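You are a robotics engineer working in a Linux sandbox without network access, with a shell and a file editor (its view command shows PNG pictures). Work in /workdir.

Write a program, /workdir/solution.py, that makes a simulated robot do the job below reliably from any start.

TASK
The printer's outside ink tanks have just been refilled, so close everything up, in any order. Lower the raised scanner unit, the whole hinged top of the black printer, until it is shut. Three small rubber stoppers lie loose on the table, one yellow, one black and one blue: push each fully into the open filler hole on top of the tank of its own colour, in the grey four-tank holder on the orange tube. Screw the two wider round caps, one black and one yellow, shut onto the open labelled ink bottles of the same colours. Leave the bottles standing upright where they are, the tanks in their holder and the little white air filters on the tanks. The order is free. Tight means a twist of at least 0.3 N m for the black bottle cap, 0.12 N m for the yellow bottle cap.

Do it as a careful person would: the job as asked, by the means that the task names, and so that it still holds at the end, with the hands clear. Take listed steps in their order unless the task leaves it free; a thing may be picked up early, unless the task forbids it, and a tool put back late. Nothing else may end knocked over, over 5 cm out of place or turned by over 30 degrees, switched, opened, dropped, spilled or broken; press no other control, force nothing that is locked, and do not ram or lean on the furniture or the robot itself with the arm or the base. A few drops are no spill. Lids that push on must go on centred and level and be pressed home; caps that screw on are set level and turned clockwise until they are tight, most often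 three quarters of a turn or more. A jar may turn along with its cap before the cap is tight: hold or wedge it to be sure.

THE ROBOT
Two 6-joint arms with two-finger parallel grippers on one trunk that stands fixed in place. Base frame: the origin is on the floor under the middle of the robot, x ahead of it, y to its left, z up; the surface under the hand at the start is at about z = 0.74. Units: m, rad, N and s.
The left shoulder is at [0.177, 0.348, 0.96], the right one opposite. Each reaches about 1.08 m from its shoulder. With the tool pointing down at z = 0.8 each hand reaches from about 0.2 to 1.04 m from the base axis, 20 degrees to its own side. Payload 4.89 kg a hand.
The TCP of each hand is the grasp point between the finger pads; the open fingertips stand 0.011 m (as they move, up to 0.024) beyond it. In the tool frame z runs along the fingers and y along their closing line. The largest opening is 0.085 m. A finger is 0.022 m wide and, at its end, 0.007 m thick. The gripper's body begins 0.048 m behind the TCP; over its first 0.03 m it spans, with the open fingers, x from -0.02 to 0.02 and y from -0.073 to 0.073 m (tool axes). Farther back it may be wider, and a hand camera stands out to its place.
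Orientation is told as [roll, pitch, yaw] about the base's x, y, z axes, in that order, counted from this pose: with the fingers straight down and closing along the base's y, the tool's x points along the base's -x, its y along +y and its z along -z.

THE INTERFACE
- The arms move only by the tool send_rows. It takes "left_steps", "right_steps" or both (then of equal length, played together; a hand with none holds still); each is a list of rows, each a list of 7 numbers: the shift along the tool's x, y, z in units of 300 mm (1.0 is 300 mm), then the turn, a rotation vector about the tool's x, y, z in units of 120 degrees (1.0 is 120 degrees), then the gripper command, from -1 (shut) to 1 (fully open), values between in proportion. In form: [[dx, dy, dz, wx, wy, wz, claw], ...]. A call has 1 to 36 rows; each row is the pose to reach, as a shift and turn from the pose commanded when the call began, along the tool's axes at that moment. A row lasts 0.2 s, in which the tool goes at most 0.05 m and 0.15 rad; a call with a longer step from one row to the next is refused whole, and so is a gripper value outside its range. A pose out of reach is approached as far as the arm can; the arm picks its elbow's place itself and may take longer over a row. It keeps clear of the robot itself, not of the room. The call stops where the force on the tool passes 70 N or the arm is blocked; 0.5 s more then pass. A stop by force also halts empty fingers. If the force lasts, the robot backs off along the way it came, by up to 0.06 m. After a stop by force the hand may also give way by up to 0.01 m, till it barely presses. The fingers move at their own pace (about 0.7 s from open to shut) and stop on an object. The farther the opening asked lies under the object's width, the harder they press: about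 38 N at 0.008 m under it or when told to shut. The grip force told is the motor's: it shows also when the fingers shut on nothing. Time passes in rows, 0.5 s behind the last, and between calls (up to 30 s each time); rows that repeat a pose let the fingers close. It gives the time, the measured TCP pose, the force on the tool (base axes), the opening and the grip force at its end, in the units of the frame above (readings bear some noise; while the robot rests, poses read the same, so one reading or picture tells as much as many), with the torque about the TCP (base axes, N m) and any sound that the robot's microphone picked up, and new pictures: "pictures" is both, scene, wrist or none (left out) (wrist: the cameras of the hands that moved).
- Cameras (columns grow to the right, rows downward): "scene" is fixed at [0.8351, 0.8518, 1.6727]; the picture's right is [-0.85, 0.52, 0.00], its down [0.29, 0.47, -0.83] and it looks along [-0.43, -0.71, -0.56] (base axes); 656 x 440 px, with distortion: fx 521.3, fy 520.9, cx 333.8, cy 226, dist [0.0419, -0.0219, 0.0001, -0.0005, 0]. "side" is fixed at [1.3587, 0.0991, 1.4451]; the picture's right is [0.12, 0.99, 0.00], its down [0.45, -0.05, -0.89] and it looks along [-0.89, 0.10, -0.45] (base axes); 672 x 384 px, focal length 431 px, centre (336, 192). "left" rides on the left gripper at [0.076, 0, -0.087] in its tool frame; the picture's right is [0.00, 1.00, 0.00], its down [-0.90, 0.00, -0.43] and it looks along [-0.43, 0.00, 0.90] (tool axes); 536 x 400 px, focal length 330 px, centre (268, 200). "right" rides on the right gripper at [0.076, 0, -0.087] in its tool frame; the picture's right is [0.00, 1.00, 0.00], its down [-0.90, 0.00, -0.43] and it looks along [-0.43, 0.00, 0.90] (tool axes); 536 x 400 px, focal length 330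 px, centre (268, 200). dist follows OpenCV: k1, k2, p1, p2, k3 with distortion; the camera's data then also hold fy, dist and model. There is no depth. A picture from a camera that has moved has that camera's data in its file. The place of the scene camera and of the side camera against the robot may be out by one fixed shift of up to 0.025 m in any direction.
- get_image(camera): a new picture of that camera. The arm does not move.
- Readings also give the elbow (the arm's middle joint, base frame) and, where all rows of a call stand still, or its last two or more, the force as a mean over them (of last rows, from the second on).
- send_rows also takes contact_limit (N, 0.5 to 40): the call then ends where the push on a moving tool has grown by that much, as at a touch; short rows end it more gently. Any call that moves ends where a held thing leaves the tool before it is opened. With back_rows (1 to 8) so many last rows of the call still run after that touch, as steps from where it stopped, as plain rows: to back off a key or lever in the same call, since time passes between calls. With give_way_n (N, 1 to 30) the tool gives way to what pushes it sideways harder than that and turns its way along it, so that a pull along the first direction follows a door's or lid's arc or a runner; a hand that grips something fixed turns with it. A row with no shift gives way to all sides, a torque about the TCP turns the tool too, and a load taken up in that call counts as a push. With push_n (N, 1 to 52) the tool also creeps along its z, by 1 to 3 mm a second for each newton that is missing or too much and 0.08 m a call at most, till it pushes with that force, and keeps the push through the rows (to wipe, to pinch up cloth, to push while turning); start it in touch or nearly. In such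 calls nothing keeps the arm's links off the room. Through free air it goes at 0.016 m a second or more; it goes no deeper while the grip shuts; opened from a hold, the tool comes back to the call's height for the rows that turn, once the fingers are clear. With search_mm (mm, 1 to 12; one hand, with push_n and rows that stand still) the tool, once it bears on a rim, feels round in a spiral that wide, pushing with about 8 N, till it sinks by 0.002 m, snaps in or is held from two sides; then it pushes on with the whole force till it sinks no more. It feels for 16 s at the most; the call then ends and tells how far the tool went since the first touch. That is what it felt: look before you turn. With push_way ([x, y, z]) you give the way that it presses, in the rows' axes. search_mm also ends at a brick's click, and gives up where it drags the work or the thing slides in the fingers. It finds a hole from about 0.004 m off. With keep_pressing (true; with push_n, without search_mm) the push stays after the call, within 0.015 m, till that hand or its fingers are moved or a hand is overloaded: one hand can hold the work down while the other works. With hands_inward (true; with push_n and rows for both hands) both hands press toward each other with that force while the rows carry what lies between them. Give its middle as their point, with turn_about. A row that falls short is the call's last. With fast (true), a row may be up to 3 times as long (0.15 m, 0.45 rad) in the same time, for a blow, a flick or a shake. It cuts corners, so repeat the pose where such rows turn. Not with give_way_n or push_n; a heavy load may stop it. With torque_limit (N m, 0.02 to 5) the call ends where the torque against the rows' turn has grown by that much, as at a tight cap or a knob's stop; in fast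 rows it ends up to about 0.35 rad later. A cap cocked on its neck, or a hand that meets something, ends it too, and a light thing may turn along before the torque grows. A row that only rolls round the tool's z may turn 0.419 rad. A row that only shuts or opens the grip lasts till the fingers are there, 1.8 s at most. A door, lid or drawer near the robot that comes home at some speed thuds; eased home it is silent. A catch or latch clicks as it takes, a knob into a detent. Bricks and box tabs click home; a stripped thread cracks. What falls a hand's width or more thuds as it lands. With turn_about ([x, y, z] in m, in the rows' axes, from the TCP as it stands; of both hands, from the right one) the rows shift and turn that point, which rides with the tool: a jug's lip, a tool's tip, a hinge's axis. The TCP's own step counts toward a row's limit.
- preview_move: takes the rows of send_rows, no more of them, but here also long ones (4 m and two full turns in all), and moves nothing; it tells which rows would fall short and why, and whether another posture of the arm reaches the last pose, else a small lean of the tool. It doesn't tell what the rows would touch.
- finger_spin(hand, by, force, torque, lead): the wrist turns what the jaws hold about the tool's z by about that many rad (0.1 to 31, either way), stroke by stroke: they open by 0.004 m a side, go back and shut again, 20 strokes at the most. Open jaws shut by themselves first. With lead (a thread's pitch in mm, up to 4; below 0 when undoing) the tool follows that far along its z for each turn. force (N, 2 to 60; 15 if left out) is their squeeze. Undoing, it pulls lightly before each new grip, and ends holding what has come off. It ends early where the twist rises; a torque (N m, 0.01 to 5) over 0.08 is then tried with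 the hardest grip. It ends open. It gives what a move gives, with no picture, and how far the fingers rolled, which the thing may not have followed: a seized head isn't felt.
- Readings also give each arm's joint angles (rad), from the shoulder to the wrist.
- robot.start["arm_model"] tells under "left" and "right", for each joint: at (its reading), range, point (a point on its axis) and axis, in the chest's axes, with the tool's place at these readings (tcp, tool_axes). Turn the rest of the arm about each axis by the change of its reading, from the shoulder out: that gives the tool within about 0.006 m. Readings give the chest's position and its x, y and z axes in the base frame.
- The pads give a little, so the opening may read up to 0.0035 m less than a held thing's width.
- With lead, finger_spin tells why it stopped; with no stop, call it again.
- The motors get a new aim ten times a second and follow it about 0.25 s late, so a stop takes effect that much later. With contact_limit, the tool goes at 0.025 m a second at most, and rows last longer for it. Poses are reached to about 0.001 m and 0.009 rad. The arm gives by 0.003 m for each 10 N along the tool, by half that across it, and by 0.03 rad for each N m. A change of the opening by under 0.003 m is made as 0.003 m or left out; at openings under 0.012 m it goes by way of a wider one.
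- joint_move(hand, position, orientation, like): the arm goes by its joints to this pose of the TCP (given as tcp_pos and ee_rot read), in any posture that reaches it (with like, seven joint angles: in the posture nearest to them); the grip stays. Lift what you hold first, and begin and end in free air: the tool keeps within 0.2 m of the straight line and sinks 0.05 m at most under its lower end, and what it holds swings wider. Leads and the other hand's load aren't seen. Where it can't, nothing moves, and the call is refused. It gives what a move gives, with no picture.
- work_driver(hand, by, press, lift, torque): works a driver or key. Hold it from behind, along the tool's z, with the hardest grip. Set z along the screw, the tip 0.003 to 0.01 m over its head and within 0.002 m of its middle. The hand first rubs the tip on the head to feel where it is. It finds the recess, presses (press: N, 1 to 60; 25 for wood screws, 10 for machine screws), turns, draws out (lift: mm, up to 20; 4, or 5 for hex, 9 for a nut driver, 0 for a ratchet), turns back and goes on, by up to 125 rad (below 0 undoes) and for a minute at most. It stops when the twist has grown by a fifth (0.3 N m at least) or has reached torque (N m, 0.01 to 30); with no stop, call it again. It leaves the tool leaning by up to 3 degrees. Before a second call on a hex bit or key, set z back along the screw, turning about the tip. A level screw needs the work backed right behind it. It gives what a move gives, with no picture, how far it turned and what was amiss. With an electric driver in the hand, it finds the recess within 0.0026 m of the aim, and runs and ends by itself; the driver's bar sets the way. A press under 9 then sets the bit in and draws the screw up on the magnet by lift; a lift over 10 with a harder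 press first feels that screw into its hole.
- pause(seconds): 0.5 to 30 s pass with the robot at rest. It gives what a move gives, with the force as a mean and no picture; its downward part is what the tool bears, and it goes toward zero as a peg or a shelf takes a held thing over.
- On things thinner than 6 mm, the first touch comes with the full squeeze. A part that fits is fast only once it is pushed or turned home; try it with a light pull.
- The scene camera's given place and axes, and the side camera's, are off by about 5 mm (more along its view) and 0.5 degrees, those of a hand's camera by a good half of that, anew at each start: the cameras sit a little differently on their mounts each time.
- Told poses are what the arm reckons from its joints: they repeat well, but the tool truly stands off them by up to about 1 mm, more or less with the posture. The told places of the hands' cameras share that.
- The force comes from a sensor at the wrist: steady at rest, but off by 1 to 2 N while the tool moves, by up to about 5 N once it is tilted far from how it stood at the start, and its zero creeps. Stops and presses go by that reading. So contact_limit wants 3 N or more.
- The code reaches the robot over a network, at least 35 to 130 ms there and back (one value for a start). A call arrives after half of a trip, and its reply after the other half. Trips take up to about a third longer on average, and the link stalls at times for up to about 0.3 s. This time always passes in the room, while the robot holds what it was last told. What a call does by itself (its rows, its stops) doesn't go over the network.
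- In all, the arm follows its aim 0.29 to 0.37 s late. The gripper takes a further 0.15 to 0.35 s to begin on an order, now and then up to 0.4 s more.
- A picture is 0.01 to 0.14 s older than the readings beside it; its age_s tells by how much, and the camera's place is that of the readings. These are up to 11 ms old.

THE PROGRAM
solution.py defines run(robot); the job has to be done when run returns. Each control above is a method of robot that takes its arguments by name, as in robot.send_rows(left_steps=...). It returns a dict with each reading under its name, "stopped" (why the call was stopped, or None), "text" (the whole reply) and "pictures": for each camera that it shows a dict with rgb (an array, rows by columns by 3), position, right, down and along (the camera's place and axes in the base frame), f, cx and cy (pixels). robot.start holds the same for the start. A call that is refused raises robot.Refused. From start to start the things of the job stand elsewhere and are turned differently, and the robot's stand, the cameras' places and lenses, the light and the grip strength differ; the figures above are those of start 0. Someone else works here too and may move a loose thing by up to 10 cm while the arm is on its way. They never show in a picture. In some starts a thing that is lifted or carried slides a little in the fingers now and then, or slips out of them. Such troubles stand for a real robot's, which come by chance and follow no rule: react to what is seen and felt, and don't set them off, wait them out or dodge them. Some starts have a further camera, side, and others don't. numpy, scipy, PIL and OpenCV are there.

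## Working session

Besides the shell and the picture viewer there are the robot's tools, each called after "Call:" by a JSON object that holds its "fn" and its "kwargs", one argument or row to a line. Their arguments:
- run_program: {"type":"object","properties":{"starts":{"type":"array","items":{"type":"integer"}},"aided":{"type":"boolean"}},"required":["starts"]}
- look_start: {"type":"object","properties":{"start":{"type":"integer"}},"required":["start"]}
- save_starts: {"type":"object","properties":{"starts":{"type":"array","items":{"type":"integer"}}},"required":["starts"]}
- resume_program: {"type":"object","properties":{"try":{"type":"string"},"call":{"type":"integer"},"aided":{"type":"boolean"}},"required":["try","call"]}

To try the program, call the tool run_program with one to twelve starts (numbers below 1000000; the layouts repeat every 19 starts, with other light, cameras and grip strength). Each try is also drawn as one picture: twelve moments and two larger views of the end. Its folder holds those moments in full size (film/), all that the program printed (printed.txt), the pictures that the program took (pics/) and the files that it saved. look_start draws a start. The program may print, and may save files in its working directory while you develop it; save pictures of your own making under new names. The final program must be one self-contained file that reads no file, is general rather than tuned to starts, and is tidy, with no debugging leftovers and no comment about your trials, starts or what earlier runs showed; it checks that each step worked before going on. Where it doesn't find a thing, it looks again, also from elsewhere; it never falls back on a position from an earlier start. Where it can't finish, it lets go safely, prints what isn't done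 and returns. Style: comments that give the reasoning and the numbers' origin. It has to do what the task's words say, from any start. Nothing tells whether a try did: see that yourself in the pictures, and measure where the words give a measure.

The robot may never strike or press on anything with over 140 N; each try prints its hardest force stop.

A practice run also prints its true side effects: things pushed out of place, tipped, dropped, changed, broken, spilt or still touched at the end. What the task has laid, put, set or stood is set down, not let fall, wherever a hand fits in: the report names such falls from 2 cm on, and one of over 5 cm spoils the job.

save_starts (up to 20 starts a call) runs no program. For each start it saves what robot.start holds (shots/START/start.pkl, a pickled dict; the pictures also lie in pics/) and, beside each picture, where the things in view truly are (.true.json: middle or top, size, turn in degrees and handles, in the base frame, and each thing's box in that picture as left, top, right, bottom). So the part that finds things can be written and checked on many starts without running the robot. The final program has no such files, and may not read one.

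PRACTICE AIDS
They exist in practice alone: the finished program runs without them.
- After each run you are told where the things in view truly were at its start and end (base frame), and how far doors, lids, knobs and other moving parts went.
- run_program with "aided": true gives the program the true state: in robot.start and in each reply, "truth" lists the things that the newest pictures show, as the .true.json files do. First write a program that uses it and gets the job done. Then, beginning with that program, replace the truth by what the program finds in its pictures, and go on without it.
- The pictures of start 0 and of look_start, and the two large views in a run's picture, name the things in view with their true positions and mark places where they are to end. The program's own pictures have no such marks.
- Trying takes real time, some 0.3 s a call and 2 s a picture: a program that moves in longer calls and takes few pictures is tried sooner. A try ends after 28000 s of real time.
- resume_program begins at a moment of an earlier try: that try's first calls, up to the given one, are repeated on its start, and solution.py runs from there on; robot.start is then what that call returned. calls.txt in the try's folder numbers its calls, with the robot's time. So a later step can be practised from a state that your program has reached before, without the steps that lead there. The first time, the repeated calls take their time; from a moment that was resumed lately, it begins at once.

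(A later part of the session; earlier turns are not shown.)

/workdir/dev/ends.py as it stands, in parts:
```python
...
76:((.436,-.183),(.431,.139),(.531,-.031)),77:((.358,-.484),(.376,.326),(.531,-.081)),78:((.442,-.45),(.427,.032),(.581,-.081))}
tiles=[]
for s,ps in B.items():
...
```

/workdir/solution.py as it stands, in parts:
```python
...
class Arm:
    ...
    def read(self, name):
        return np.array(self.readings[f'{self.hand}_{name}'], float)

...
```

Call:
{"fn": "run_program", "kwargs": {
  "starts": [79,80,81,82,83,84,85,86,87,88,89,90]
}}

```text
start 79: the program ran to its end; ended at 487 s after 260 calls; force stops 0; side effects: none; picture: runs/046_start79/film.png
truly, at the start (base frame, m): scanner unit middle [0.904, 0.239, 0.987], turned to 31.3 degrees (shut 0.0, open 50.0); cyan tank stopper middle [0.28, -0.05, 0.748], turned -90.0 degrees; cyan ink tank middle [0.502, -0.052, 0.782], turned -90.0 degrees; yellow tank stopper middle [0.32, 0.02, 0.748], turned -90.0 degrees; yellow ink tank middle [0.458, -0.008, 0.782], turned -90.0 degrees; black tank stopper middle [0.34, -0.11, 0.748], turned -90.0 degrees; black ink tank middle [0.458, -0.052, 0.782], turned -90.0 degrees; black ink bottle middle [0.399, -0.35, 0.801], turned 66.0 degrees; yellow ink bottle middle [0.359, 0.352, 0.801], turned -133.0 degrees
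truly, at the end (base frame, m): scanner unit middle [0.869, 0.239, 0.91], turned to 0.2 degrees (shut 0.0, open 50.0); cyan tank stopper middle [0.504, -0.053, 0.825], turned -95.0 degrees; cyan ink tank middle [0.504, -0.053, 0.782], turned -90.0 degrees; yellow tank stopper middle [0.46, -0.009, 0.825], turned -94.0 degrees; yellow ink tank middle [0.46, -0.009, 0.782], turned -90.0 degrees; black tank stopper middle [0.46, -0.052, 0.825], turned -85.0 degrees; black ink tank middle [0.46, -0.052, 0.782], turned -90.0 degrees; black ink bottle middle [0.4, -0.35, 0.801], turned 65.0 degrees; yellow ink bottle middle [0.359, 0.352, 0.801], turned -132.0 degrees; spray bottle trigger middle [0.505, 0.587, 0.965], turned to -0.0 degrees (shut 0.0, open 20.0)
truly, parts that move: scanner unit turns from 0 (shut) to 50 (open) degrees: 31.3 at the start, 0.1 to 31.3 on the way, 0.2 at the end; spray bottle trigger turns from 0 (shut) to 20 (open) degrees: -0 at the start, -0 to -0 on the way, -0 at the end; computer power button slides from 0 (shut) to 2 (open) mm: -0 at the start, -0 to -0 on the way, -0 at the end; scan key slides from 0 (shut) to 1 (open) mm: -0 at the start, -0 to -0 on the way, -0 at the end; power key slides from 0 (shut) to 1 (open) mm: -0 at the start, -0 to -0 on the way, -0 at the end; copy key slides from 0 (shut) to 1 (open) mm: -0 at the start, -0 to -0 on the way, -0 at the end; stop key slides from 0 (shut) to 1 (open) mm: -0 at the start, -0 to -0 on the way, -0 at the end; output tray slides from 0 (shut) to 160 (open) mm: 160 at the start, 160 to 160 on the way, 160 at the end
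All done.

start 80: the program ran to its end; ended at 501 s after 291 calls; force stops 0; side effects: none; picture: runs/046_start80/film.png
truly, at the start (base frame, m): scanner unit middle [0.904, 0.239, 0.987], turned to 31.3 degrees (shut 0.0, open 50.0); cyan tank stopper middle [0.28, -0.05, 0.748], turned -90.0 degrees; cyan ink tank middle [0.502, -0.052, 0.782], turned -90.0 degrees; yellow tank stopper middle [0.32, 0.02, 0.748], turned -90.0 degrees; yellow ink tank middle [0.457, -0.008, 0.782], turned -90.0 degrees; black tank stopper middle [0.34, -0.11, 0.748], turned -90.0 degrees; black ink tank middle [0.457, -0.052, 0.782], turned -90.0 degrees; black ink bottle middle [0.45, -0.416, 0.801], turned 173.0 degrees; yellow ink bottle middle [0.42, 0.111, 0.801], turned -169.0 degrees; air filter middle [0.469, -0.042, 0.83], turned -90.0 degrees; air filter middle [0.491, -0.042, 0.83], turned -90.0 degrees; computer power button middle [0.578, -0.156, 0.826], slid to -0.0 (shut 0.0, open 0.002); air filter middle [0.469, -0.018, 0.83], turned -90.0 degrees; air filter middle [0.491, -0.018, 0.83], turned -90.0 degrees
truly, at the end (base frame, m): scanner unit middle [0.869, 0.239, 0.91], turned to 0.2 degrees (shut 0.0, open 50.0); cyan tank stopper middle [0.503, -0.052, 0.825], turned -95.0 degrees; cyan ink tank middle [0.503, -0.052, 0.782], turned -90.0 degrees; yellow tank stopper middle [0.458, -0.009, 0.825], turned -94.0 degrees; yellow ink tank middle [0.458, -0.009, 0.782], turned -90.0 degrees; black tank stopper middle [0.459, -0.052, 0.825], turned -85.0 degrees; black ink tank middle [0.459, -0.052, 0.782], turned -90.0 degrees; black ink bottle middle [0.45, -0.415, 0.801], turned 174.0 degrees; yellow ink bottle middle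 [0.419, 0.111, 0.801], turned -168.0 degrees; spray bottle trigger middle [0.505, 0.587, 0.965], turned to -0.0 degrees (shut 0.0, open 20.0)
truly, parts that move: scanner unit turns from 0 (shut) to 50 (open) degrees: 31.3 at the start, 0.1 to 31.3 on the way, 0.2 at the end; computer power button slides from 0 (shut) to 2 (open) mm: -0 at the start, -0 to -0 on the way, -0 at the end; spray bottle trigger turns from 0 (shut) to 20 (open) degrees: -0 at the start, -0 to -0 on the way, -0 at the end; document lid turns from 0 (shut) to 100 (open) degrees: -0 at the start, -0 to -0 on the way, -0 at the end; minus key slides from 0 (shut) to 1 (open) mm: -0 at the start, -0 to -0 on the way, -0 at the end; plus key slides from 0 (shut) to 1 (open) mm: -0 at the start, -0 to -0 on the way, -0 at the end; copy key slides from 0 (shut) to 1 (open) mm: -0 at the start, -0 to -0 on the way, -0 at the end; test key slides from 0 (shut) to 1 (open) mm: -0 at the start, -0 to -0 on the way, -0 at the end
All done.

start 81: the program ran to its end; ended at 992 s after 494 calls; force stops 0; side effects: none; picture: runs/046_start81/film.png
truly, at the start (base frame, m): scanner unit middle [1.004, 0.289, 0.987], turned to 31.3 degrees (shut 0.0, open 50.0); cyan tank stopper middle [0.38, 0.0, 0.748], turned -90.0 degrees; cyan ink tank middle [0.603, -0.002, 0.782], turned -90.0 degrees; yellow tank stopper middle [0.42, 0.07, 0.748], turned -90.0 degrees; yellow ink tank middle [0.558, 0.042, 0.782], turned -90.0 degrees; black tank stopper middle [0.44, -0.06, 0.748], turned -90.0 degrees; black ink tank middle [0.558, -0.002, 0.782], turned -90.0 degrees; black ink bottle middle [0.389, -0.305, 0.801], turned -85.0 degrees; yellow ink bottle middle [0.365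, 0.293, 0.801], turned 162.0 degrees
truly, at the end (base frame, m): scanner unit middle [0.969, 0.289, 0.91], turned to 0.2 degrees (shut 0.0, open 50.0); cyan tank stopper middle [0.603, -0.002, 0.825], turned -94.0 degrees; cyan ink tank middle [0.603, -0.002, 0.782], turned -90.0 degrees; yellow tank stopper middle [0.558, 0.042, 0.825], turned -94.0 degrees; yellow ink tank middle [0.558, 0.042, 0.782], turned -90.0 degrees; black tank stopper middle [0.559, -0.003, 0.825], turned -85.0 degrees; black ink tank middle [0.559, -0.003, 0.782], turned -90.0 degrees; black ink bottle middle [0.388, -0.304, 0.801], turned -85.0 degrees; yellow ink bottle middle [0.366, 0.293, 0.801], turned 163.0 degrees; spray bottle trigger middle [0.605, 0.637, 0.965], turned to -0.0 degrees (shut 0.0, open 20.0)
truly, parts that move: scanner unit turns from 0 (shut) to 50 (open) degrees: 31.3 at the start, 0.1 to 31.3 on the way, 0.2 at the end; spray bottle trigger turns from 0 (shut) to 20 (open) degrees: -0 at the start, -0 to -0 on the way, -0 at the end; document lid turns from 0 (shut) to 100 (open) degrees: -0 at the start, -0 to -0 on the way, -0 at the end; minus key slides from 0 (shut) to 1 (open) mm: -0 at the start, -0 to -0 on the way, -0 at the end; copy key slides from 0 (shut) to 1 (open) mm: -0 at the start, -0 to -0 on the way, -0 at the end; plus key slides from 0 (shut) to 1 (open) mm: -0 at the start, -0 to -0 on the way, -0 at the end; test key slides from 0 (shut) to 1 (open) mm: -0 at the start, -0 to -0 on the way, -0 at the end; back key slides from 0 (shut) to 1 (open) mm: -0 at the start, -0 to -0 on the way, -0 at the end
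the blue stopper: the cyan stopper has slipped
the blue stopper: the cyan stopper has slipped
the blue stopper: the left hand did not get to [ 0.605 -0.006  0.895]: stopped in row 6 (left hand): the held thing left the tool; the commanded pose is now the measured one
All done.

start 82: the program ran to its end; ended at 743 s after 393 calls; force stops 0; side effects: none; picture: runs/046_start82/film.png
truly, at the start (base frame, m): scanner unit middle [1.004, 0.189, 0.987], turned to 31.3 degrees (shut 0.0, open 50.0); cyan tank stopper middle [0.38, -0.1, 0.748], turned -90.0 degrees; cyan ink tank middle [0.602, -0.102, 0.782], turned -90.0 degrees; yellow tank stopper middle [0.42, -0.03, 0.748], turned -90.0 degrees; yellow ink tank middle [0.558, -0.058, 0.782], turned -90.0 degrees; black tank stopper middle [0.44, -0.16, 0.748], turned -90.0 degrees; black ink tank middle [0.558, -0.102, 0.782], turned -90.0 degrees; black ink bottle middle [0.556, -0.377, 0.801], turned 2.0 degrees; yellow ink bottle middle [0.333, -0.047, 0.801], turned 146.0 degrees
truly, at the end (base frame, m): scanner unit middle [0.969, 0.189, 0.91], turned to 0.2 degrees (shut 0.0, open 50.0); cyan tank stopper middle [0.603, -0.103, 0.825], turned -94.0 degrees; cyan ink tank middle [0.603, -0.103, 0.782], turned -90.0 degrees; yellow tank stopper middle [0.559, -0.059, 0.825], turned -94.0 degrees; yellow ink tank middle [0.559, -0.059, 0.782], turned -90.0 degrees; black tank stopper middle [0.559, -0.103, 0.825], turned -85.0 degrees; black ink tank middle [0.559, -0.103, 0.782], turned -90.0 degrees; black ink bottle middle [0.556, -0.376, 0.801], turned 1.0 degrees; yellow ink bottle middle [0.332, -0.046, 0.801], turned 147.0 degrees
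truly, parts that move: scanner unit turns from 0 (shut) to 50 (open) degrees: 31.3 at the start, 0.1 to 31.3 on the way, 0.2 at the end; spray bottle trigger turns from 0 (shut) to 20 (open) degrees: -0 at the start, -0 to -0 on the way, -0 at the end; computer power button slides from 0 (shut) to 2 (open) mm: -0 at the start, -0 to -0 on the way, -0 at the end; document lid turns from 0 (shut) to 100 (open) degrees: -0 at the start, -0 to -0 on the way, -0 at the end; minus key slides from 0 (shut) to 1 (open) mm: -0 at the start, -0 to -0 on the way, -0 at the end; copy key slides from 0 (shut) to 1 (open) mm: -0 at the start, -0 to -0 on the way, -0 at the end; plus key slides from 0 (shut) to 1 (open) mm: -0 at the start, -0 to -0 on the way, -0 at the end; test key slides from 0 (shut) to 1 (open) mm: -0 at the start, -0 to -0 on the way, -0 at the end
the blue stopper: the cyan stopper has slipped
All done.

start 83: the program ran to its end; ended at 701 s after 375 calls; force stops 0; side effects: none; picture: runs/046_start83/film.png
truly, at the start (base frame, m): scanner unit middle [1.054, 0.289, 0.987], turned to 31.3 degrees (shut 0.0, open 50.0); cyan tank stopper middle [0.43, 0.0, 0.748], turned -90.0 degrees; cyan ink tank middle [0.653, -0.002, 0.782], turned -90.0 degrees; yellow tank stopper middle [0.47, 0.07, 0.748], turned -90.0 degrees; yellow ink tank middle [0.608, 0.042, 0.782], turned -90.0 degrees; black tank stopper middle [0.49, -0.06, 0.748], turned -90.0 degrees; black ink tank middle [0.608, -0.002, 0.782], turned -90.0 degrees; black ink bottle middle [0.458, -0.35, 0.801], turned 18.0 degrees; yellow ink bottle middle [0.515, 0.231, 0.801], turned 26.0 degrees
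truly, at the end (base frame, m): scanner unit middle [1.019, 0.289, 0.91], turned to 0.2 degrees (shut 0.0, open 50.0); cyan tank stopper middle [0.654, -0.003, 0.825], turned -95.0 degrees; cyan ink tank middle [0.654, -0.003, 0.782], turned -90.0 degrees; yellow tank stopper middle [0.609, 0.041, 0.825], turned -95.0 degrees; yellow ink tank middle [0.609, 0.041, 0.782], turned -90.0 degrees; black tank stopper middle [0.609, -0.002, 0.825], turned -84.0 degrees; black ink tank middle [0.609, -0.002, 0.782], turned -90.0 degrees; black ink bottle middle [0.458, -0.351, 0.801], turned 17.0 degrees; yellow ink bottle middle [0.515, 0.231, 0.801], turned 26.0 degrees
truly, parts that move: scanner unit turns from 0 (shut) to 50 (open) degrees: 31.3 at the start, 0.1 to 31.3 on the way, 0.2 at the end; computer power button slides from 0 (shut) to 2 (open) mm: -0 at the start, -0 to -0 on the way, -0 at the end; start key slides from 0 (shut) to 1 (open) mm: -0 at the start, -0 to -0 on the way, -0 at the end; stop key slides from 0 (shut) to 1 (open) mm: -0 at the start, -0 to -0 on the way, -0 at the end; ink key slides from 0 (shut) to 1 (open) mm: -0 at the start, -0 to -0 on the way, -0 at the end; menu key slides from 0 (shut) to 1 (open) mm: -0 at the start, -0 to -0 on the way, -0 at the end; document lid turns from 0 (shut) to 100 (open) degrees: -0 at the start, -0 to -0 on the way, -0 at the end; minus key slides from 0 (shut) to 1 (open) mm: -0 at the start, -0 to -0 on the way, -0 at the end
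the yellow stopper: the left hand did not get to [0.605 0.045 0.895]: stopped in row 6 (left hand): the held thing left the tool; the commanded pose is now the measured one
All done.

start 84: the program ran to its end; ended at 626 s after 351 calls; force stops 0; side effects: none; picture: runs/046_start84/film.png
truly, at the start (base frame, m): scanner unit middle [0.954, 0.339, 0.987], turned to 31.3 degrees (shut 0.0, open 50.0); cyan tank stopper middle [0.33, 0.05, 0.748], turned -90.0 degrees; cyan ink tank middle [0.553, 0.048, 0.782], turned -90.0 degrees; yellow tank stopper middle [0.37, 0.12, 0.748], turned -90.0 degrees; yellow ink tank middle [0.508, 0.092, 0.782], turned -90.0 degrees; black tank stopper middle [0.39, -0.01, 0.748], turned -90.0 degrees; black ink tank middle [0.508, 0.048, 0.782], turned -90.0 degrees; black ink bottle middle [0.386, -0.195, 0.801], turned 66.0 degrees; yellow ink bottle middle [0.41, 0.056, 0.801], turned 116.0 degrees; ink tube middle [0.569, 0.211, 0.819]
truly, at the end (base frame, m): scanner unit middle [0.919, 0.339, 0.91], turned to 0.1 degrees (shut 0.0, open 50.0); cyan tank stopper middle [0.554, 0.048, 0.825], turned -95.0 degrees; cyan ink tank middle [0.554, 0.048, 0.782], turned -90.0 degrees; yellow tank stopper middle [0.51, 0.091, 0.825], turned -94.0 degrees; yellow ink tank middle [0.51, 0.091, 0.782], turned -90.0 degrees; black tank stopper middle [0.509, 0.048, 0.825], turned -85.0 degrees; black ink tank middle [0.509, 0.048, 0.782], turned -90.0 degrees; black ink bottle middle [0.387, -0.195, 0.801], turned 66.0 degrees; yellow ink bottle middle [0.41, 0.055, 0.801], turned 116.0 degrees; spray bottle trigger middle [0.555, 0.687, 0.965], turned to -0.0 degrees (shut 0.0, open 20.0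)
truly, parts that move: scanner unit turns from 0 (shut) to 50 (open) degrees: 31.3 at the start, 0.1 to 31.3 on the way, 0.1 at the end; spray bottle trigger turns from 0 (shut) to 20 (open) degrees: -0 at the start, -0 to -0 on the way, -0 at the end; start key slides from 0 (shut) to 1 (open) mm: -0 at the start, -0 to -0 on the way, -0 at the end; mouse button slides from 0 (shut) to 1 (open) mm: -0 at the start, -0 to -0 on the way, -0 at the end; computer power button slides from 0 (shut) to 2 (open) mm: -0 at the start, -0 to -0 on the way, -0 at the end; document lid turns from 0 (shut) to 100 (open) degrees: -0 at the start, -0 to -0 on the way, -0 at the end; minus key slides from 0 (shut) to 1 (open) mm: -0 at the start, -0 to -0 on the way, -0 at the end; copy key slides from 0 (shut) to 1 (open) mm: -0 at the start, -0 to -0 on the way, -0 at the end
All done.

start 85: the program ran to its end; ended at 954 s after 482 calls; force stops 0; side effects: none; picture: runs/046_start85/film.png
truly, at the start (base frame, m): scanner unit middle [1.004, 0.189, 0.987], turned to 31.3 degrees (shut 0.0, open 50.0); cyan tank stopper middle [0.38, -0.1, 0.748], turned -90.0 degrees; cyan ink tank middle [0.602, -0.102, 0.782], turned -90.0 degrees; yellow tank stopper middle [0.42, -0.03, 0.748], turned -90.0 degrees; yellow ink tank middle [0.558, -0.058, 0.782], turned -90.0 degrees; black tank stopper middle [0.44, -0.16, 0.748], turned -90.0 degrees; black ink tank middle [0.558, -0.102, 0.782], turned -90.0 degrees; black ink bottle middle [0.429, -0.395, 0.801], turned 11.0 degrees; yellow ink bottle middle [0.539, 0.1, 0.801], turned 14.0 degrees; spray bottle trigger middle [0.605, 0.537, 0.965], turned to -0.0 degrees (shut 0.0, open 20.0)
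truly, at the end (base frame, m): scanner unit middle [0.969, 0.189, 0.91], turned to 0.3 degrees (shut 0.0, open 50.0); cyan tank stopper middle [0.603, -0.102, 0.825], turned -97.0 degrees; cyan ink tank middle [0.603, -0.102, 0.782], turned -91.0 degrees; yellow tank stopper middle [0.56, -0.057, 0.825], turned -97.0 degrees; yellow ink tank middle [0.56, -0.057, 0.782], turned -92.0 degrees; black tank stopper middle [0.559, -0.101, 0.825], turned -88.0 degrees; black ink tank middle [0.559, -0.101, 0.782], turned -92.0 degrees; black ink bottle middle [0.427, -0.395, 0.801], turned 12.0 degrees; yellow ink bottle middle [0.54, 0.102, 0.801], turned 14.0 degrees; spray bottle trigger middle [0.605, 0.537, 0.965], turned to -0.0 degrees (shut 0.0, open 20.0)
truly, parts that move: scanner unit turns from 0 (shut) to 50 (open) degrees: 31.3 at the start, 0.1 to 31.3 on the way, 0.3 at the end; spray bottle trigger turns from 0 (shut) to 20 (open) degrees: -0 at the start, -0 to -0 on the way, -0 at the end; computer power button slides from 0 (shut) to 2 (open) mm: -0 at the start, -0 to -0 on the way, -0 at the end; start key slides from 0 (shut) to 1 (open) mm: -0 at the start, -0 to -0 on the way, -0 at the end; stop key slides from 0 (shut) to 1 (open) mm: -0 at the start, -0 to -0 on the way, -0 at the end; document lid turns from 0 (shut) to 100 (open) degrees: -0 at the start, -0 to -0 on the way, -0 at the end; minus key slides from 0 (shut) to 1 (open) mm: -0 at the start, -0 to -0 on the way, -0 at the end; plus key slides from 0 (shut) to 1 (open) mm: -0 at the start, -0 to -0 on the way, -0 at the end
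the black stopper: the left hand did not get to [ 0.557 -0.105  0.895]: stopped in row 5 (left hand): the held thing left the tool; the commanded pose is now the measured one
the black stopper: the left hand did not get to [ 0.557 -0.104  0.895]: stopped in row 4 (left hand): the held thing left the tool; the commanded pose is now the measured one
the black stopper: the black stopper is no longer where it was
All done.

start 86: the program ran to its end; ended at 491 s after 290 calls; force stops 0; side effects: none; picture: runs/046_start86/film.png
truly, at the start (base frame, m): scanner unit middle [0.954, 0.24, 0.987], turned to 31.3 degrees (shut 0.0, open 50.0); cyan tank stopper middle [0.33, -0.05, 0.748], turned -90.0 degrees; cyan ink tank middle [0.553, -0.052, 0.782], turned -90.0 degrees; yellow tank stopper middle [0.37, 0.02, 0.748], turned -90.0 degrees; yellow ink tank middle [0.508, -0.008, 0.782], turned -90.0 degrees; black tank stopper middle [0.39, -0.11, 0.748], turned -90.0 degrees; black ink tank middle [0.508, -0.052, 0.782], turned -90.0 degrees; black ink bottle middle [0.477, -0.268, 0.801], turned -46.0 degrees; yellow ink bottle middle [0.364, 0.244, 0.801], turned -104.0 degrees; spray bottle trigger middle [0.555, 0.587, 0.965], turned to -0.0 degrees (shut 0.0, open 20.0); copy key middle [0.738, 0.296, 0.874], slid to -0.0 (shut 0.0, open 0.001); scan key middle [0.714, 0.297, 0.859], slid to -0.0 (shut 0.0, open 0.001)
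truly, at the end (base frame, m): scanner unit middle [0.918, 0.24, 0.91], turned to 0.1 degrees (shut 0.0, open 50.0); cyan tank stopper middle [0.553, -0.052, 0.825], turned -95.0 degrees; cyan ink tank middle [0.553, -0.052, 0.782], turned -90.0 degrees; yellow tank stopper middle [0.508, -0.008, 0.825], turned -95.0 degrees; yellow ink tank middle [0.508, -0.008, 0.782], turned -90.0 degrees; black tank stopper middle [0.509, -0.052, 0.825], turned -86.0 degrees; black ink tank middle [0.509, -0.052, 0.782], turned -90.0 degrees; black ink bottle middle [0.477, -0.267, 0.801], turned -45.0 degrees; yellow ink bottle middle [0.365, 0.244, 0.801], turned -104.0 degrees; spray bottle trigger middle [0.555, 0.587, 0.965], turned to -0.0 degrees (shut 0.0, open 20.0)
truly, parts that move: scanner unit turns from 0 (shut) to 50 (open) degrees: 31.3 at the start, 0.1 to 31.3 on the way, 0.1 at the end; spray bottle trigger turns from 0 (shut) to 20 (open) degrees: -0 at the start, -0 to -0 on the way, -0 at the end; copy key slides from 0 (shut) to 1 (open) mm: -0 at the start, -0 to -0 on the way, -0 at the end; scan key slides from 0 (shut) to 1 (open) mm: -0 at the start, -0 to -0 on the way, -0 at the end; computer power button slides from 0 (shut) to 2 (open) mm: -0 at the start, -0 to -0 on the way, -0 at the end; start key slides from 0 (shut) to 1 (open) mm: -0 at the start, -0 to -0 on the way, -0 at the end; stop key slides from 0 (shut) to 1 (open) mm: -0 at the start, -0 to -0 on the way, -0 at the end; document lid turns from 0 (shut) to 100 (open) degrees: -0 at the start, -0 to -0 on the way, -0 at the end
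All done.

start 87: the program ran to its end; ended at 489 s after 270 calls; force stops 0; side effects: none; picture: runs/046_start87/film.png
truly, at the start (base frame, m): scanner unit middle [1.004, 0.24, 0.987], turned to 31.3 degrees (shut 0.0, open 50.0); cyan tank stopper middle [0.38, -0.05, 0.748], turned -90.0 degrees; cyan ink tank middle [0.603, -0.052, 0.782], turned -90.0 degrees; yellow tank stopper middle [0.42, 0.02, 0.748], turned -90.0 degrees; yellow ink tank middle [0.558, -0.008, 0.782], turned -90.0 degrees; black tank stopper middle [0.44, -0.11, 0.748], turned -90.0 degrees; black ink tank middle [0.558, -0.052, 0.782], turned -90.0 degrees; black ink bottle middle [0.479, -0.258, 0.801], turned 37.0 degrees; yellow ink bottle middle [0.429, 0.357, 0.801], turned 8.0 degrees
truly, at the end (base frame, m): scanner unit middle [0.969, 0.24, 0.91], turned to 0.2 degrees (shut 0.0, open 50.0); cyan tank stopper middle [0.603, -0.053, 0.825], turned -95.0 degrees; cyan ink tank middle [0.603, -0.053, 0.782], turned -90.0 degrees; yellow tank stopper middle [0.559, -0.009, 0.825], turned -95.0 degrees; yellow ink tank middle [0.559, -0.009, 0.782], turned -90.0 degrees; black tank stopper middle [0.559, -0.052, 0.825], turned -85.0 degrees; black ink tank middle [0.559, -0.052, 0.782], turned -90.0 degrees; black ink bottle middle [0.48, -0.259, 0.801], turned 36.0 degrees; yellow ink bottle middle [0.428, 0.358, 0.801], turned 9.0 degrees; spray bottle trigger middle [0.605, 0.587, 0.965], turned to -0.0 degrees (shut 0.0, open 20.0)
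truly, parts that move: scanner unit turns from 0 (shut) to 50 (open) degrees: 31.3 at the start, 0.1 to 31.3 on the way, 0.2 at the end; spray bottle trigger turns from 0 (shut) to 20 (open) degrees: -0 at the start, -0 to -0 on the way, -0 at the end; computer power button slides from 0 (shut) to 2 (open) mm: -0 at the start, -0 to -0 on the way, -0 at the end; start key slides from 0 (shut) to 1 (open) mm: -0 at the start, -0 to -0 on the way, -0 at the end; stop key slides from 0 (shut) to 1 (open) mm: -0 at the start, -0 to -0 on the way, -0 at the end; scan key slides from 0 (shut) to 1 (open) mm: -0 at the start, -0 to -0 on the way, -0 at the end; power key slides from 0 (shut) to 1 (open) mm: -0 at the start, -0 to -0 on the way, -0 at the end; control panel turns from 0 (shut) to 72 (open) degrees: 57 at the start, 56.9 to 57 on the way, 56.9 at the end
All done.

start 88: the program ran to its end; ended at 623 s after 344 calls; force stops 0; side effects: none; picture: runs/046_start88/film.png
truly, at the start (base frame, m): scanner unit middle [1.054, 0.189, 0.987], turned to 31.3 degrees (shut 0.0, open 50.0); cyan tank stopper middle [0.43, -0.1, 0.748], turned -90.0 degrees; cyan ink tank middle [0.652, -0.102, 0.782], turned -90.0 degrees; yellow tank stopper middle [0.47, -0.03, 0.748], turned -90.0 degrees; yellow ink tank middle [0.608, -0.058, 0.782], turned -90.0 degrees; black tank stopper middle [0.49, -0.16, 0.748], turned -90.0 degrees; black ink tank middle [0.608, -0.102, 0.782], turned -90.0 degrees; black ink bottle middle [0.399, -0.408, 0.801], turned -47.0 degrees; yellow ink bottle middle [0.556, 0.336, 0.801], turned -4.0 degrees; spray bottle trigger middle [0.655, 0.537, 0.965], turned to -0.0 degrees (shut 0.0, open 20.0)
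truly, at the end (base frame, m): scanner unit middle [1.019, 0.189, 0.91], turned to 0.2 degrees (shut 0.0, open 50.0); cyan tank stopper middle [0.653, -0.102, 0.825], turned -95.0 degrees; cyan ink tank middle [0.653, -0.102, 0.782], turned -90.0 degrees; yellow tank stopper middle [0.608, -0.059, 0.825], turned -94.0 degrees; yellow ink tank middle [0.608, -0.059, 0.782], turned -90.0 degrees; black tank stopper middle [0.608, -0.103, 0.825], turned -85.0 degrees; black ink tank middle [0.608, -0.103, 0.782], turned -90.0 degrees; black ink bottle middle [0.4, -0.408, 0.801], turned -46.0 degrees; yellow ink bottle middle [0.557, 0.336, 0.801], turned -4.0 degrees; spray bottle trigger middle [0.655, 0.537, 0.965], turned to -0.0 degrees (shut 0.0, open 20.0)
truly, parts that move: scanner unit turns from 0 (shut) to 50 (open) degrees: 31.3 at the start, 0.1 to 31.3 on the way, 0.2 at the end; spray bottle trigger turns from 0 (shut) to 20 (open) degrees: -0 at the start, -0 to -0 on the way, -0 at the end; computer power button slides from 0 (shut) to 2 (open) mm: -0 at the start, -0 to -0 on the way, -0 at the end; start key slides from 0 (shut) to 1 (open) mm: -0 at the start, -0 to -0 on the way, -0 at the end; stop key slides from 0 (shut) to 1 (open) mm: -0 at the start, -0 to -0 on the way, -0 at the end; power key slides from 0 (shut) to 1 (open) mm: -0 at the start, -0 to -0 on the way, -0 at the end; scan key slides from 0 (shut) to 1 (open) mm: -0 at the start, -0 to -0 on the way, -0 at the end; copy key slides from 0 (shut) to 1 (open) mm: -0 at the start, -0 to -0 on the way, -0 at the end
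the yellow cap: the left hand did not get to [0.575 0.359 0.92 ]: stopped in row 11 (left hand): the held thing left the tool; the commanded pose is now the measured one
All done.

start 89: the program ran to its end; ended at 559 s after 304 calls; force stops 0; side effects: none; picture: runs/046_start89/film.png
truly, at the start (base frame, m): scanner unit middle [1.004, 0.189, 0.987], turned to 31.3 degrees (shut 0.0, open 50.0); cyan tank stopper middle [0.38, -0.1, 0.748], turned -90.0 degrees; cyan ink tank middle [0.602, -0.102, 0.782], turned -90.0 degrees; yellow tank stopper middle [0.42, -0.03, 0.748], turned -90.0 degrees; yellow ink tank middle [0.558, -0.058, 0.782], turned -90.0 degrees; black tank stopper middle [0.44, -0.16, 0.748], turned -90.0 degrees; black ink tank middle [0.557, -0.102, 0.782], turned -90.0 degrees; black ink bottle middle [0.464, -0.307, 0.801], turned -77.0 degrees; yellow ink bottle middle [0.478, -0.063, 0.801], turned 169.0 degrees; spray bottle trigger middle [0.605, 0.537, 0.965], turned to -0.0 degrees (shut 0.0, open 20.0)
truly, at the end (base frame, m): scanner unit middle [0.969, 0.189, 0.91], turned to 0.1 degrees (shut 0.0, open 50.0); cyan tank stopper middle [0.604, -0.102, 0.825], turned -95.0 degrees; cyan ink tank middle [0.604, -0.102, 0.782], turned -90.0 degrees; yellow tank stopper middle [0.559, -0.059, 0.825], turned -94.0 degrees; yellow ink tank middle [0.559, -0.059, 0.782], turned -90.0 degrees; black tank stopper middle [0.559, -0.102, 0.825], turned -85.0 degrees; black ink tank middle [0.559, -0.102, 0.782], turned -90.0 degrees; black ink bottle middle [0.465, -0.307, 0.801], turned -77.0 degrees; yellow ink bottle middle [0.479, -0.064, 0.801], turned 167.0 degrees; spray bottle trigger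 middle [0.605, 0.537, 0.965], turned to -0.0 degrees (shut 0.0, open 20.0)
truly, parts that move: scanner unit turns from 0 (shut) to 50 (open) degrees: 31.3 at the start, 0.1 to 31.3 on the way, 0.1 at the end; spray bottle trigger turns from 0 (shut) to 20 (open) degrees: -0 at the start, -0 to -0 on the way, -0 at the end; computer power button slides from 0 (shut) to 2 (open) mm: -0 at the start, -0 to -0 on the way, -0 at the end; document lid turns from 0 (shut) to 100 (open) degrees: -0 at the start, -0 to -0 on the way, -0 at the end; minus key slides from 0 (shut) to 1 (open) mm: -0 at the start, -0 to -0 on the way, -0 at the end; copy key slides from 0 (shut) to 1 (open) mm: -0 at the start, -0 to -0 on the way, -0 at the end; plus key slides from 0 (shut) to 1 (open) mm: -0 at the start, -0 to -0 on the way, -0 at the end; test key slides from 0 (shut) to 1 (open) mm: -0 at the start, -0 to -0 on the way, -0 at the end
All done.

start 90: the program ran to its end; ended at 572 s after 308 calls; force stops 0; side effects: none; picture: runs/046_start90/film.png
truly, at the start (base frame, m): scanner unit middle [1.004, 0.189, 0.987], turned to 31.3 degrees (shut 0.0, open 50.0); cyan tank stopper middle [0.38, -0.1, 0.748], turned -90.0 degrees; cyan ink tank middle [0.602, -0.102, 0.782], turned -90.0 degrees; yellow tank stopper middle [0.42, -0.03, 0.748], turned -90.0 degrees; yellow ink tank middle [0.558, -0.058, 0.782], turned -90.0 degrees; black tank stopper middle [0.44, -0.16, 0.748], turned -90.0 degrees; black ink tank middle [0.558, -0.102, 0.782], turned -90.0 degrees; black ink bottle middle [0.445, -0.504, 0.801], turned -124.0 degrees; yellow ink bottle middle [0.468, 0.193, 0.801], turned -155.0 degrees
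truly, at the end (base frame, m): scanner unit middle [0.969, 0.189, 0.91], turned to 0.2 degrees (shut 0.0, open 50.0); cyan tank stopper middle [0.602, -0.102, 0.825], turned -95.0 degrees; cyan ink tank middle [0.602, -0.102, 0.782], turned -90.0 degrees; yellow tank stopper middle [0.558, -0.058, 0.825], turned -95.0 degrees; yellow ink tank middle [0.558, -0.058, 0.782], turned -90.0 degrees; black tank stopper middle [0.558, -0.102, 0.825], turned -86.0 degrees; black ink tank middle [0.558, -0.102, 0.782], turned -90.0 degrees; black ink bottle middle [0.445, -0.504, 0.801], turned -124.0 degrees; yellow ink bottle middle [0.468, 0.193, 0.801], turned -155.0 degrees; spray bottle trigger middle [0.605, 0.537, 0.965], turned to -0.0 degrees (shut 0.0, open 20.0)
truly, parts that move: scanner unit turns from 0 (shut) to 50 (open) degrees: 31.3 at the start, 0.1 to 31.3 on the way, 0.2 at the end; spray bottle trigger turns from 0 (shut) to 20 (open) degrees: -0 at the start, -0 to -0 on the way, -0 at the end; computer power button slides from 0 (shut) to 2 (open) mm: -0 at the start, -0 to -0 on the way, -0 at the end; stop key slides from 0 (shut) to 1 (open) mm: -0 at the start, -0 to -0 on the way, -0 at the end; scan key slides from 0 (shut) to 1 (open) mm: -0 at the start, -0 to -0 on the way, -0 at the end; control panel turns from 0 (shut) to 72 (open) degrees: 57 at the start, 56.9 to 57 on the way, 56.9 at the end; back key slides from 0 (shut) to 1 (open) mm: -0 at the start, -0 to -0 on the way, -0 at the end; start key slides from 0 (shut) to 1 (open) mm: -0 at the start, -0 to -0 on the way, -0 at the end
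the black stopper: the black stopper has slipped
All done.
```

```bash
cd /workdir; python - <<'E'
s=open('dev/ends.py').read()
i=s.index('B={'); j=s.index('tiles=[]')
B='''B={79:((.4,-.35),(.359,.352),(.481,-.03)),80:((.45,-.415),(.419,.111),(.481,-.03)),81:((.388,-.304),(.366,.293),(.581,.02)),
82:((.556,-.376),(.332,-.046),(.581,-.081)),83:((.458,-.351),(.515,.231),(.631,.02)),84:((.387,-.195),(.41,.055),(.531,.07)),
85:((.427,-.395),(.54,.102),(.581,-.08)),86:((.477,-.267),(.365,.244),(.531,-.03)),87:((.48,-.259),(.428,.358),(.581,-.03)),
88:((.4,-.408),(.557,.336),(.631,-.081)),89:((.465,-.307),(.479,-.064),(.581,-.081)),90:((.445,-.504),(.468,.193),(.581,-.08))}
'''
open('dev/ends2.py','w').write((s[:i]+B+s[j:]).replace('044_','046_').replace('0.085*k','0.11*k'))
E
python dev/ends2.py; md5sum solution.py final_046.py runs/046_start90/solution.py
```

```text
40d0644dc81515e601ec1dc97bdbd225  solution.py
40d0644dc81515e601ec1dc97bdbd225  final_046.py
40d0644dc81515e601ec1dc97bdbd225  runs/046_start90/solution.py
```

View /workdir/v/ends.png

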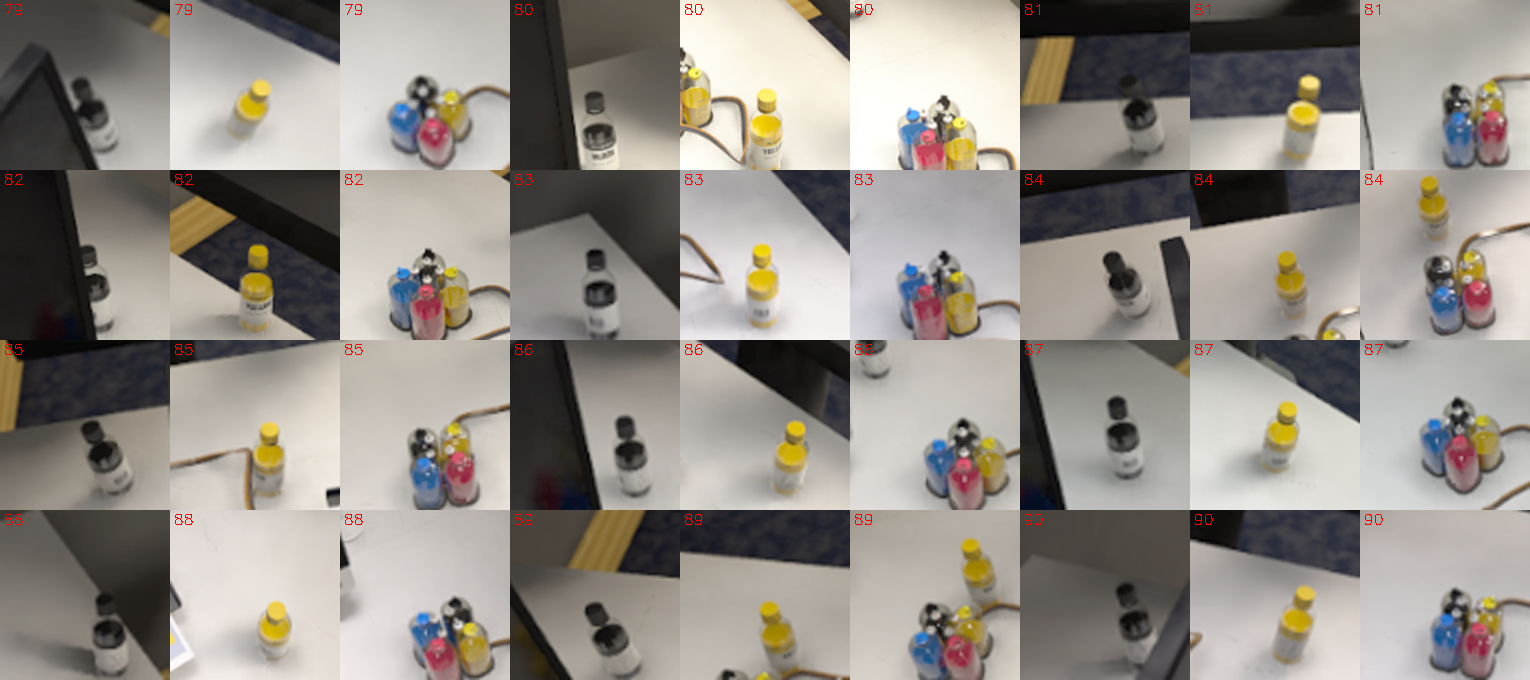

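View /workdir/runs/046_start88/film.png

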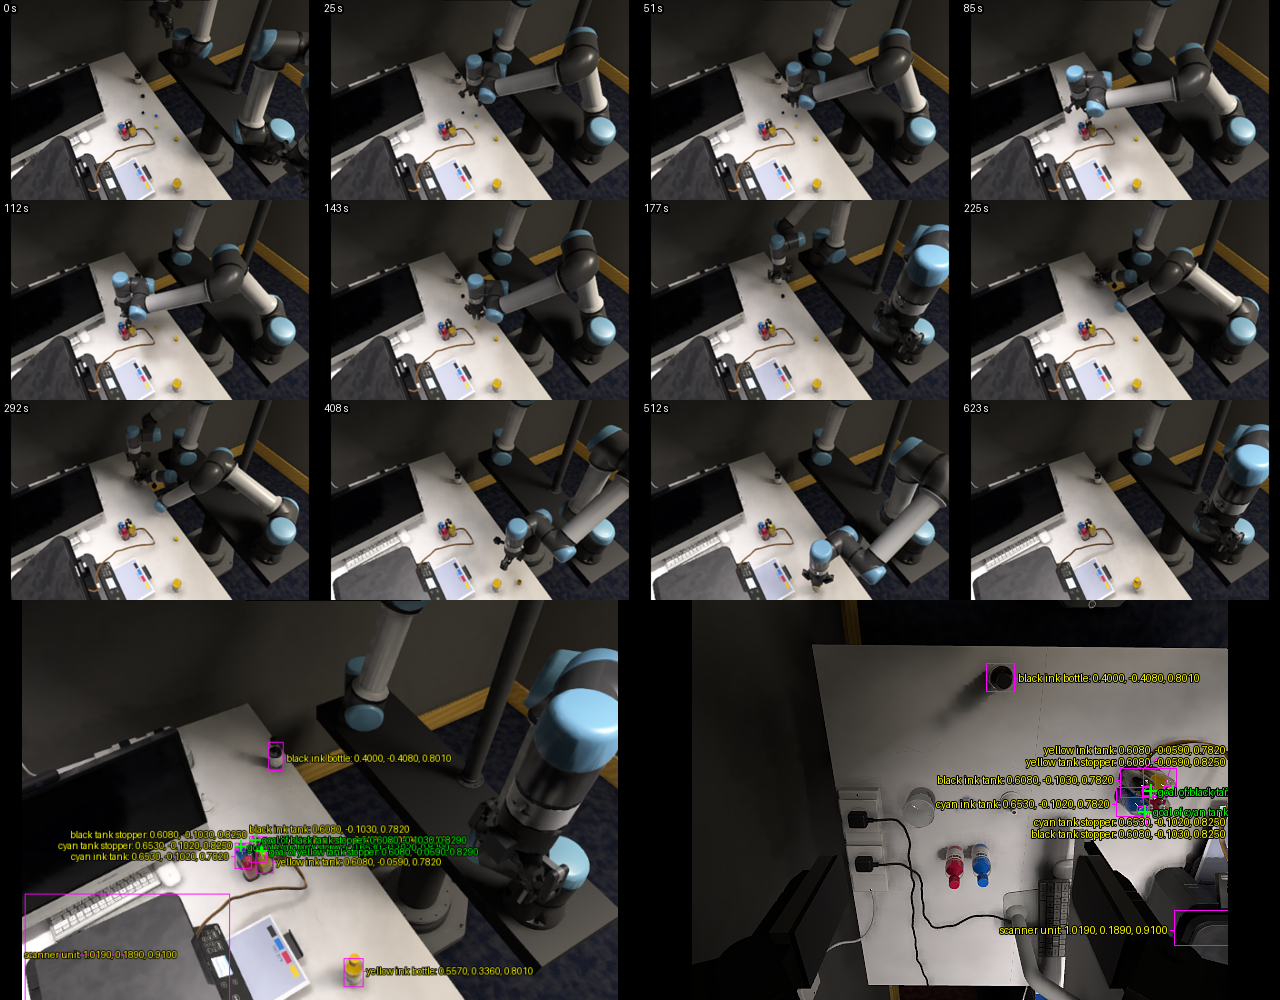

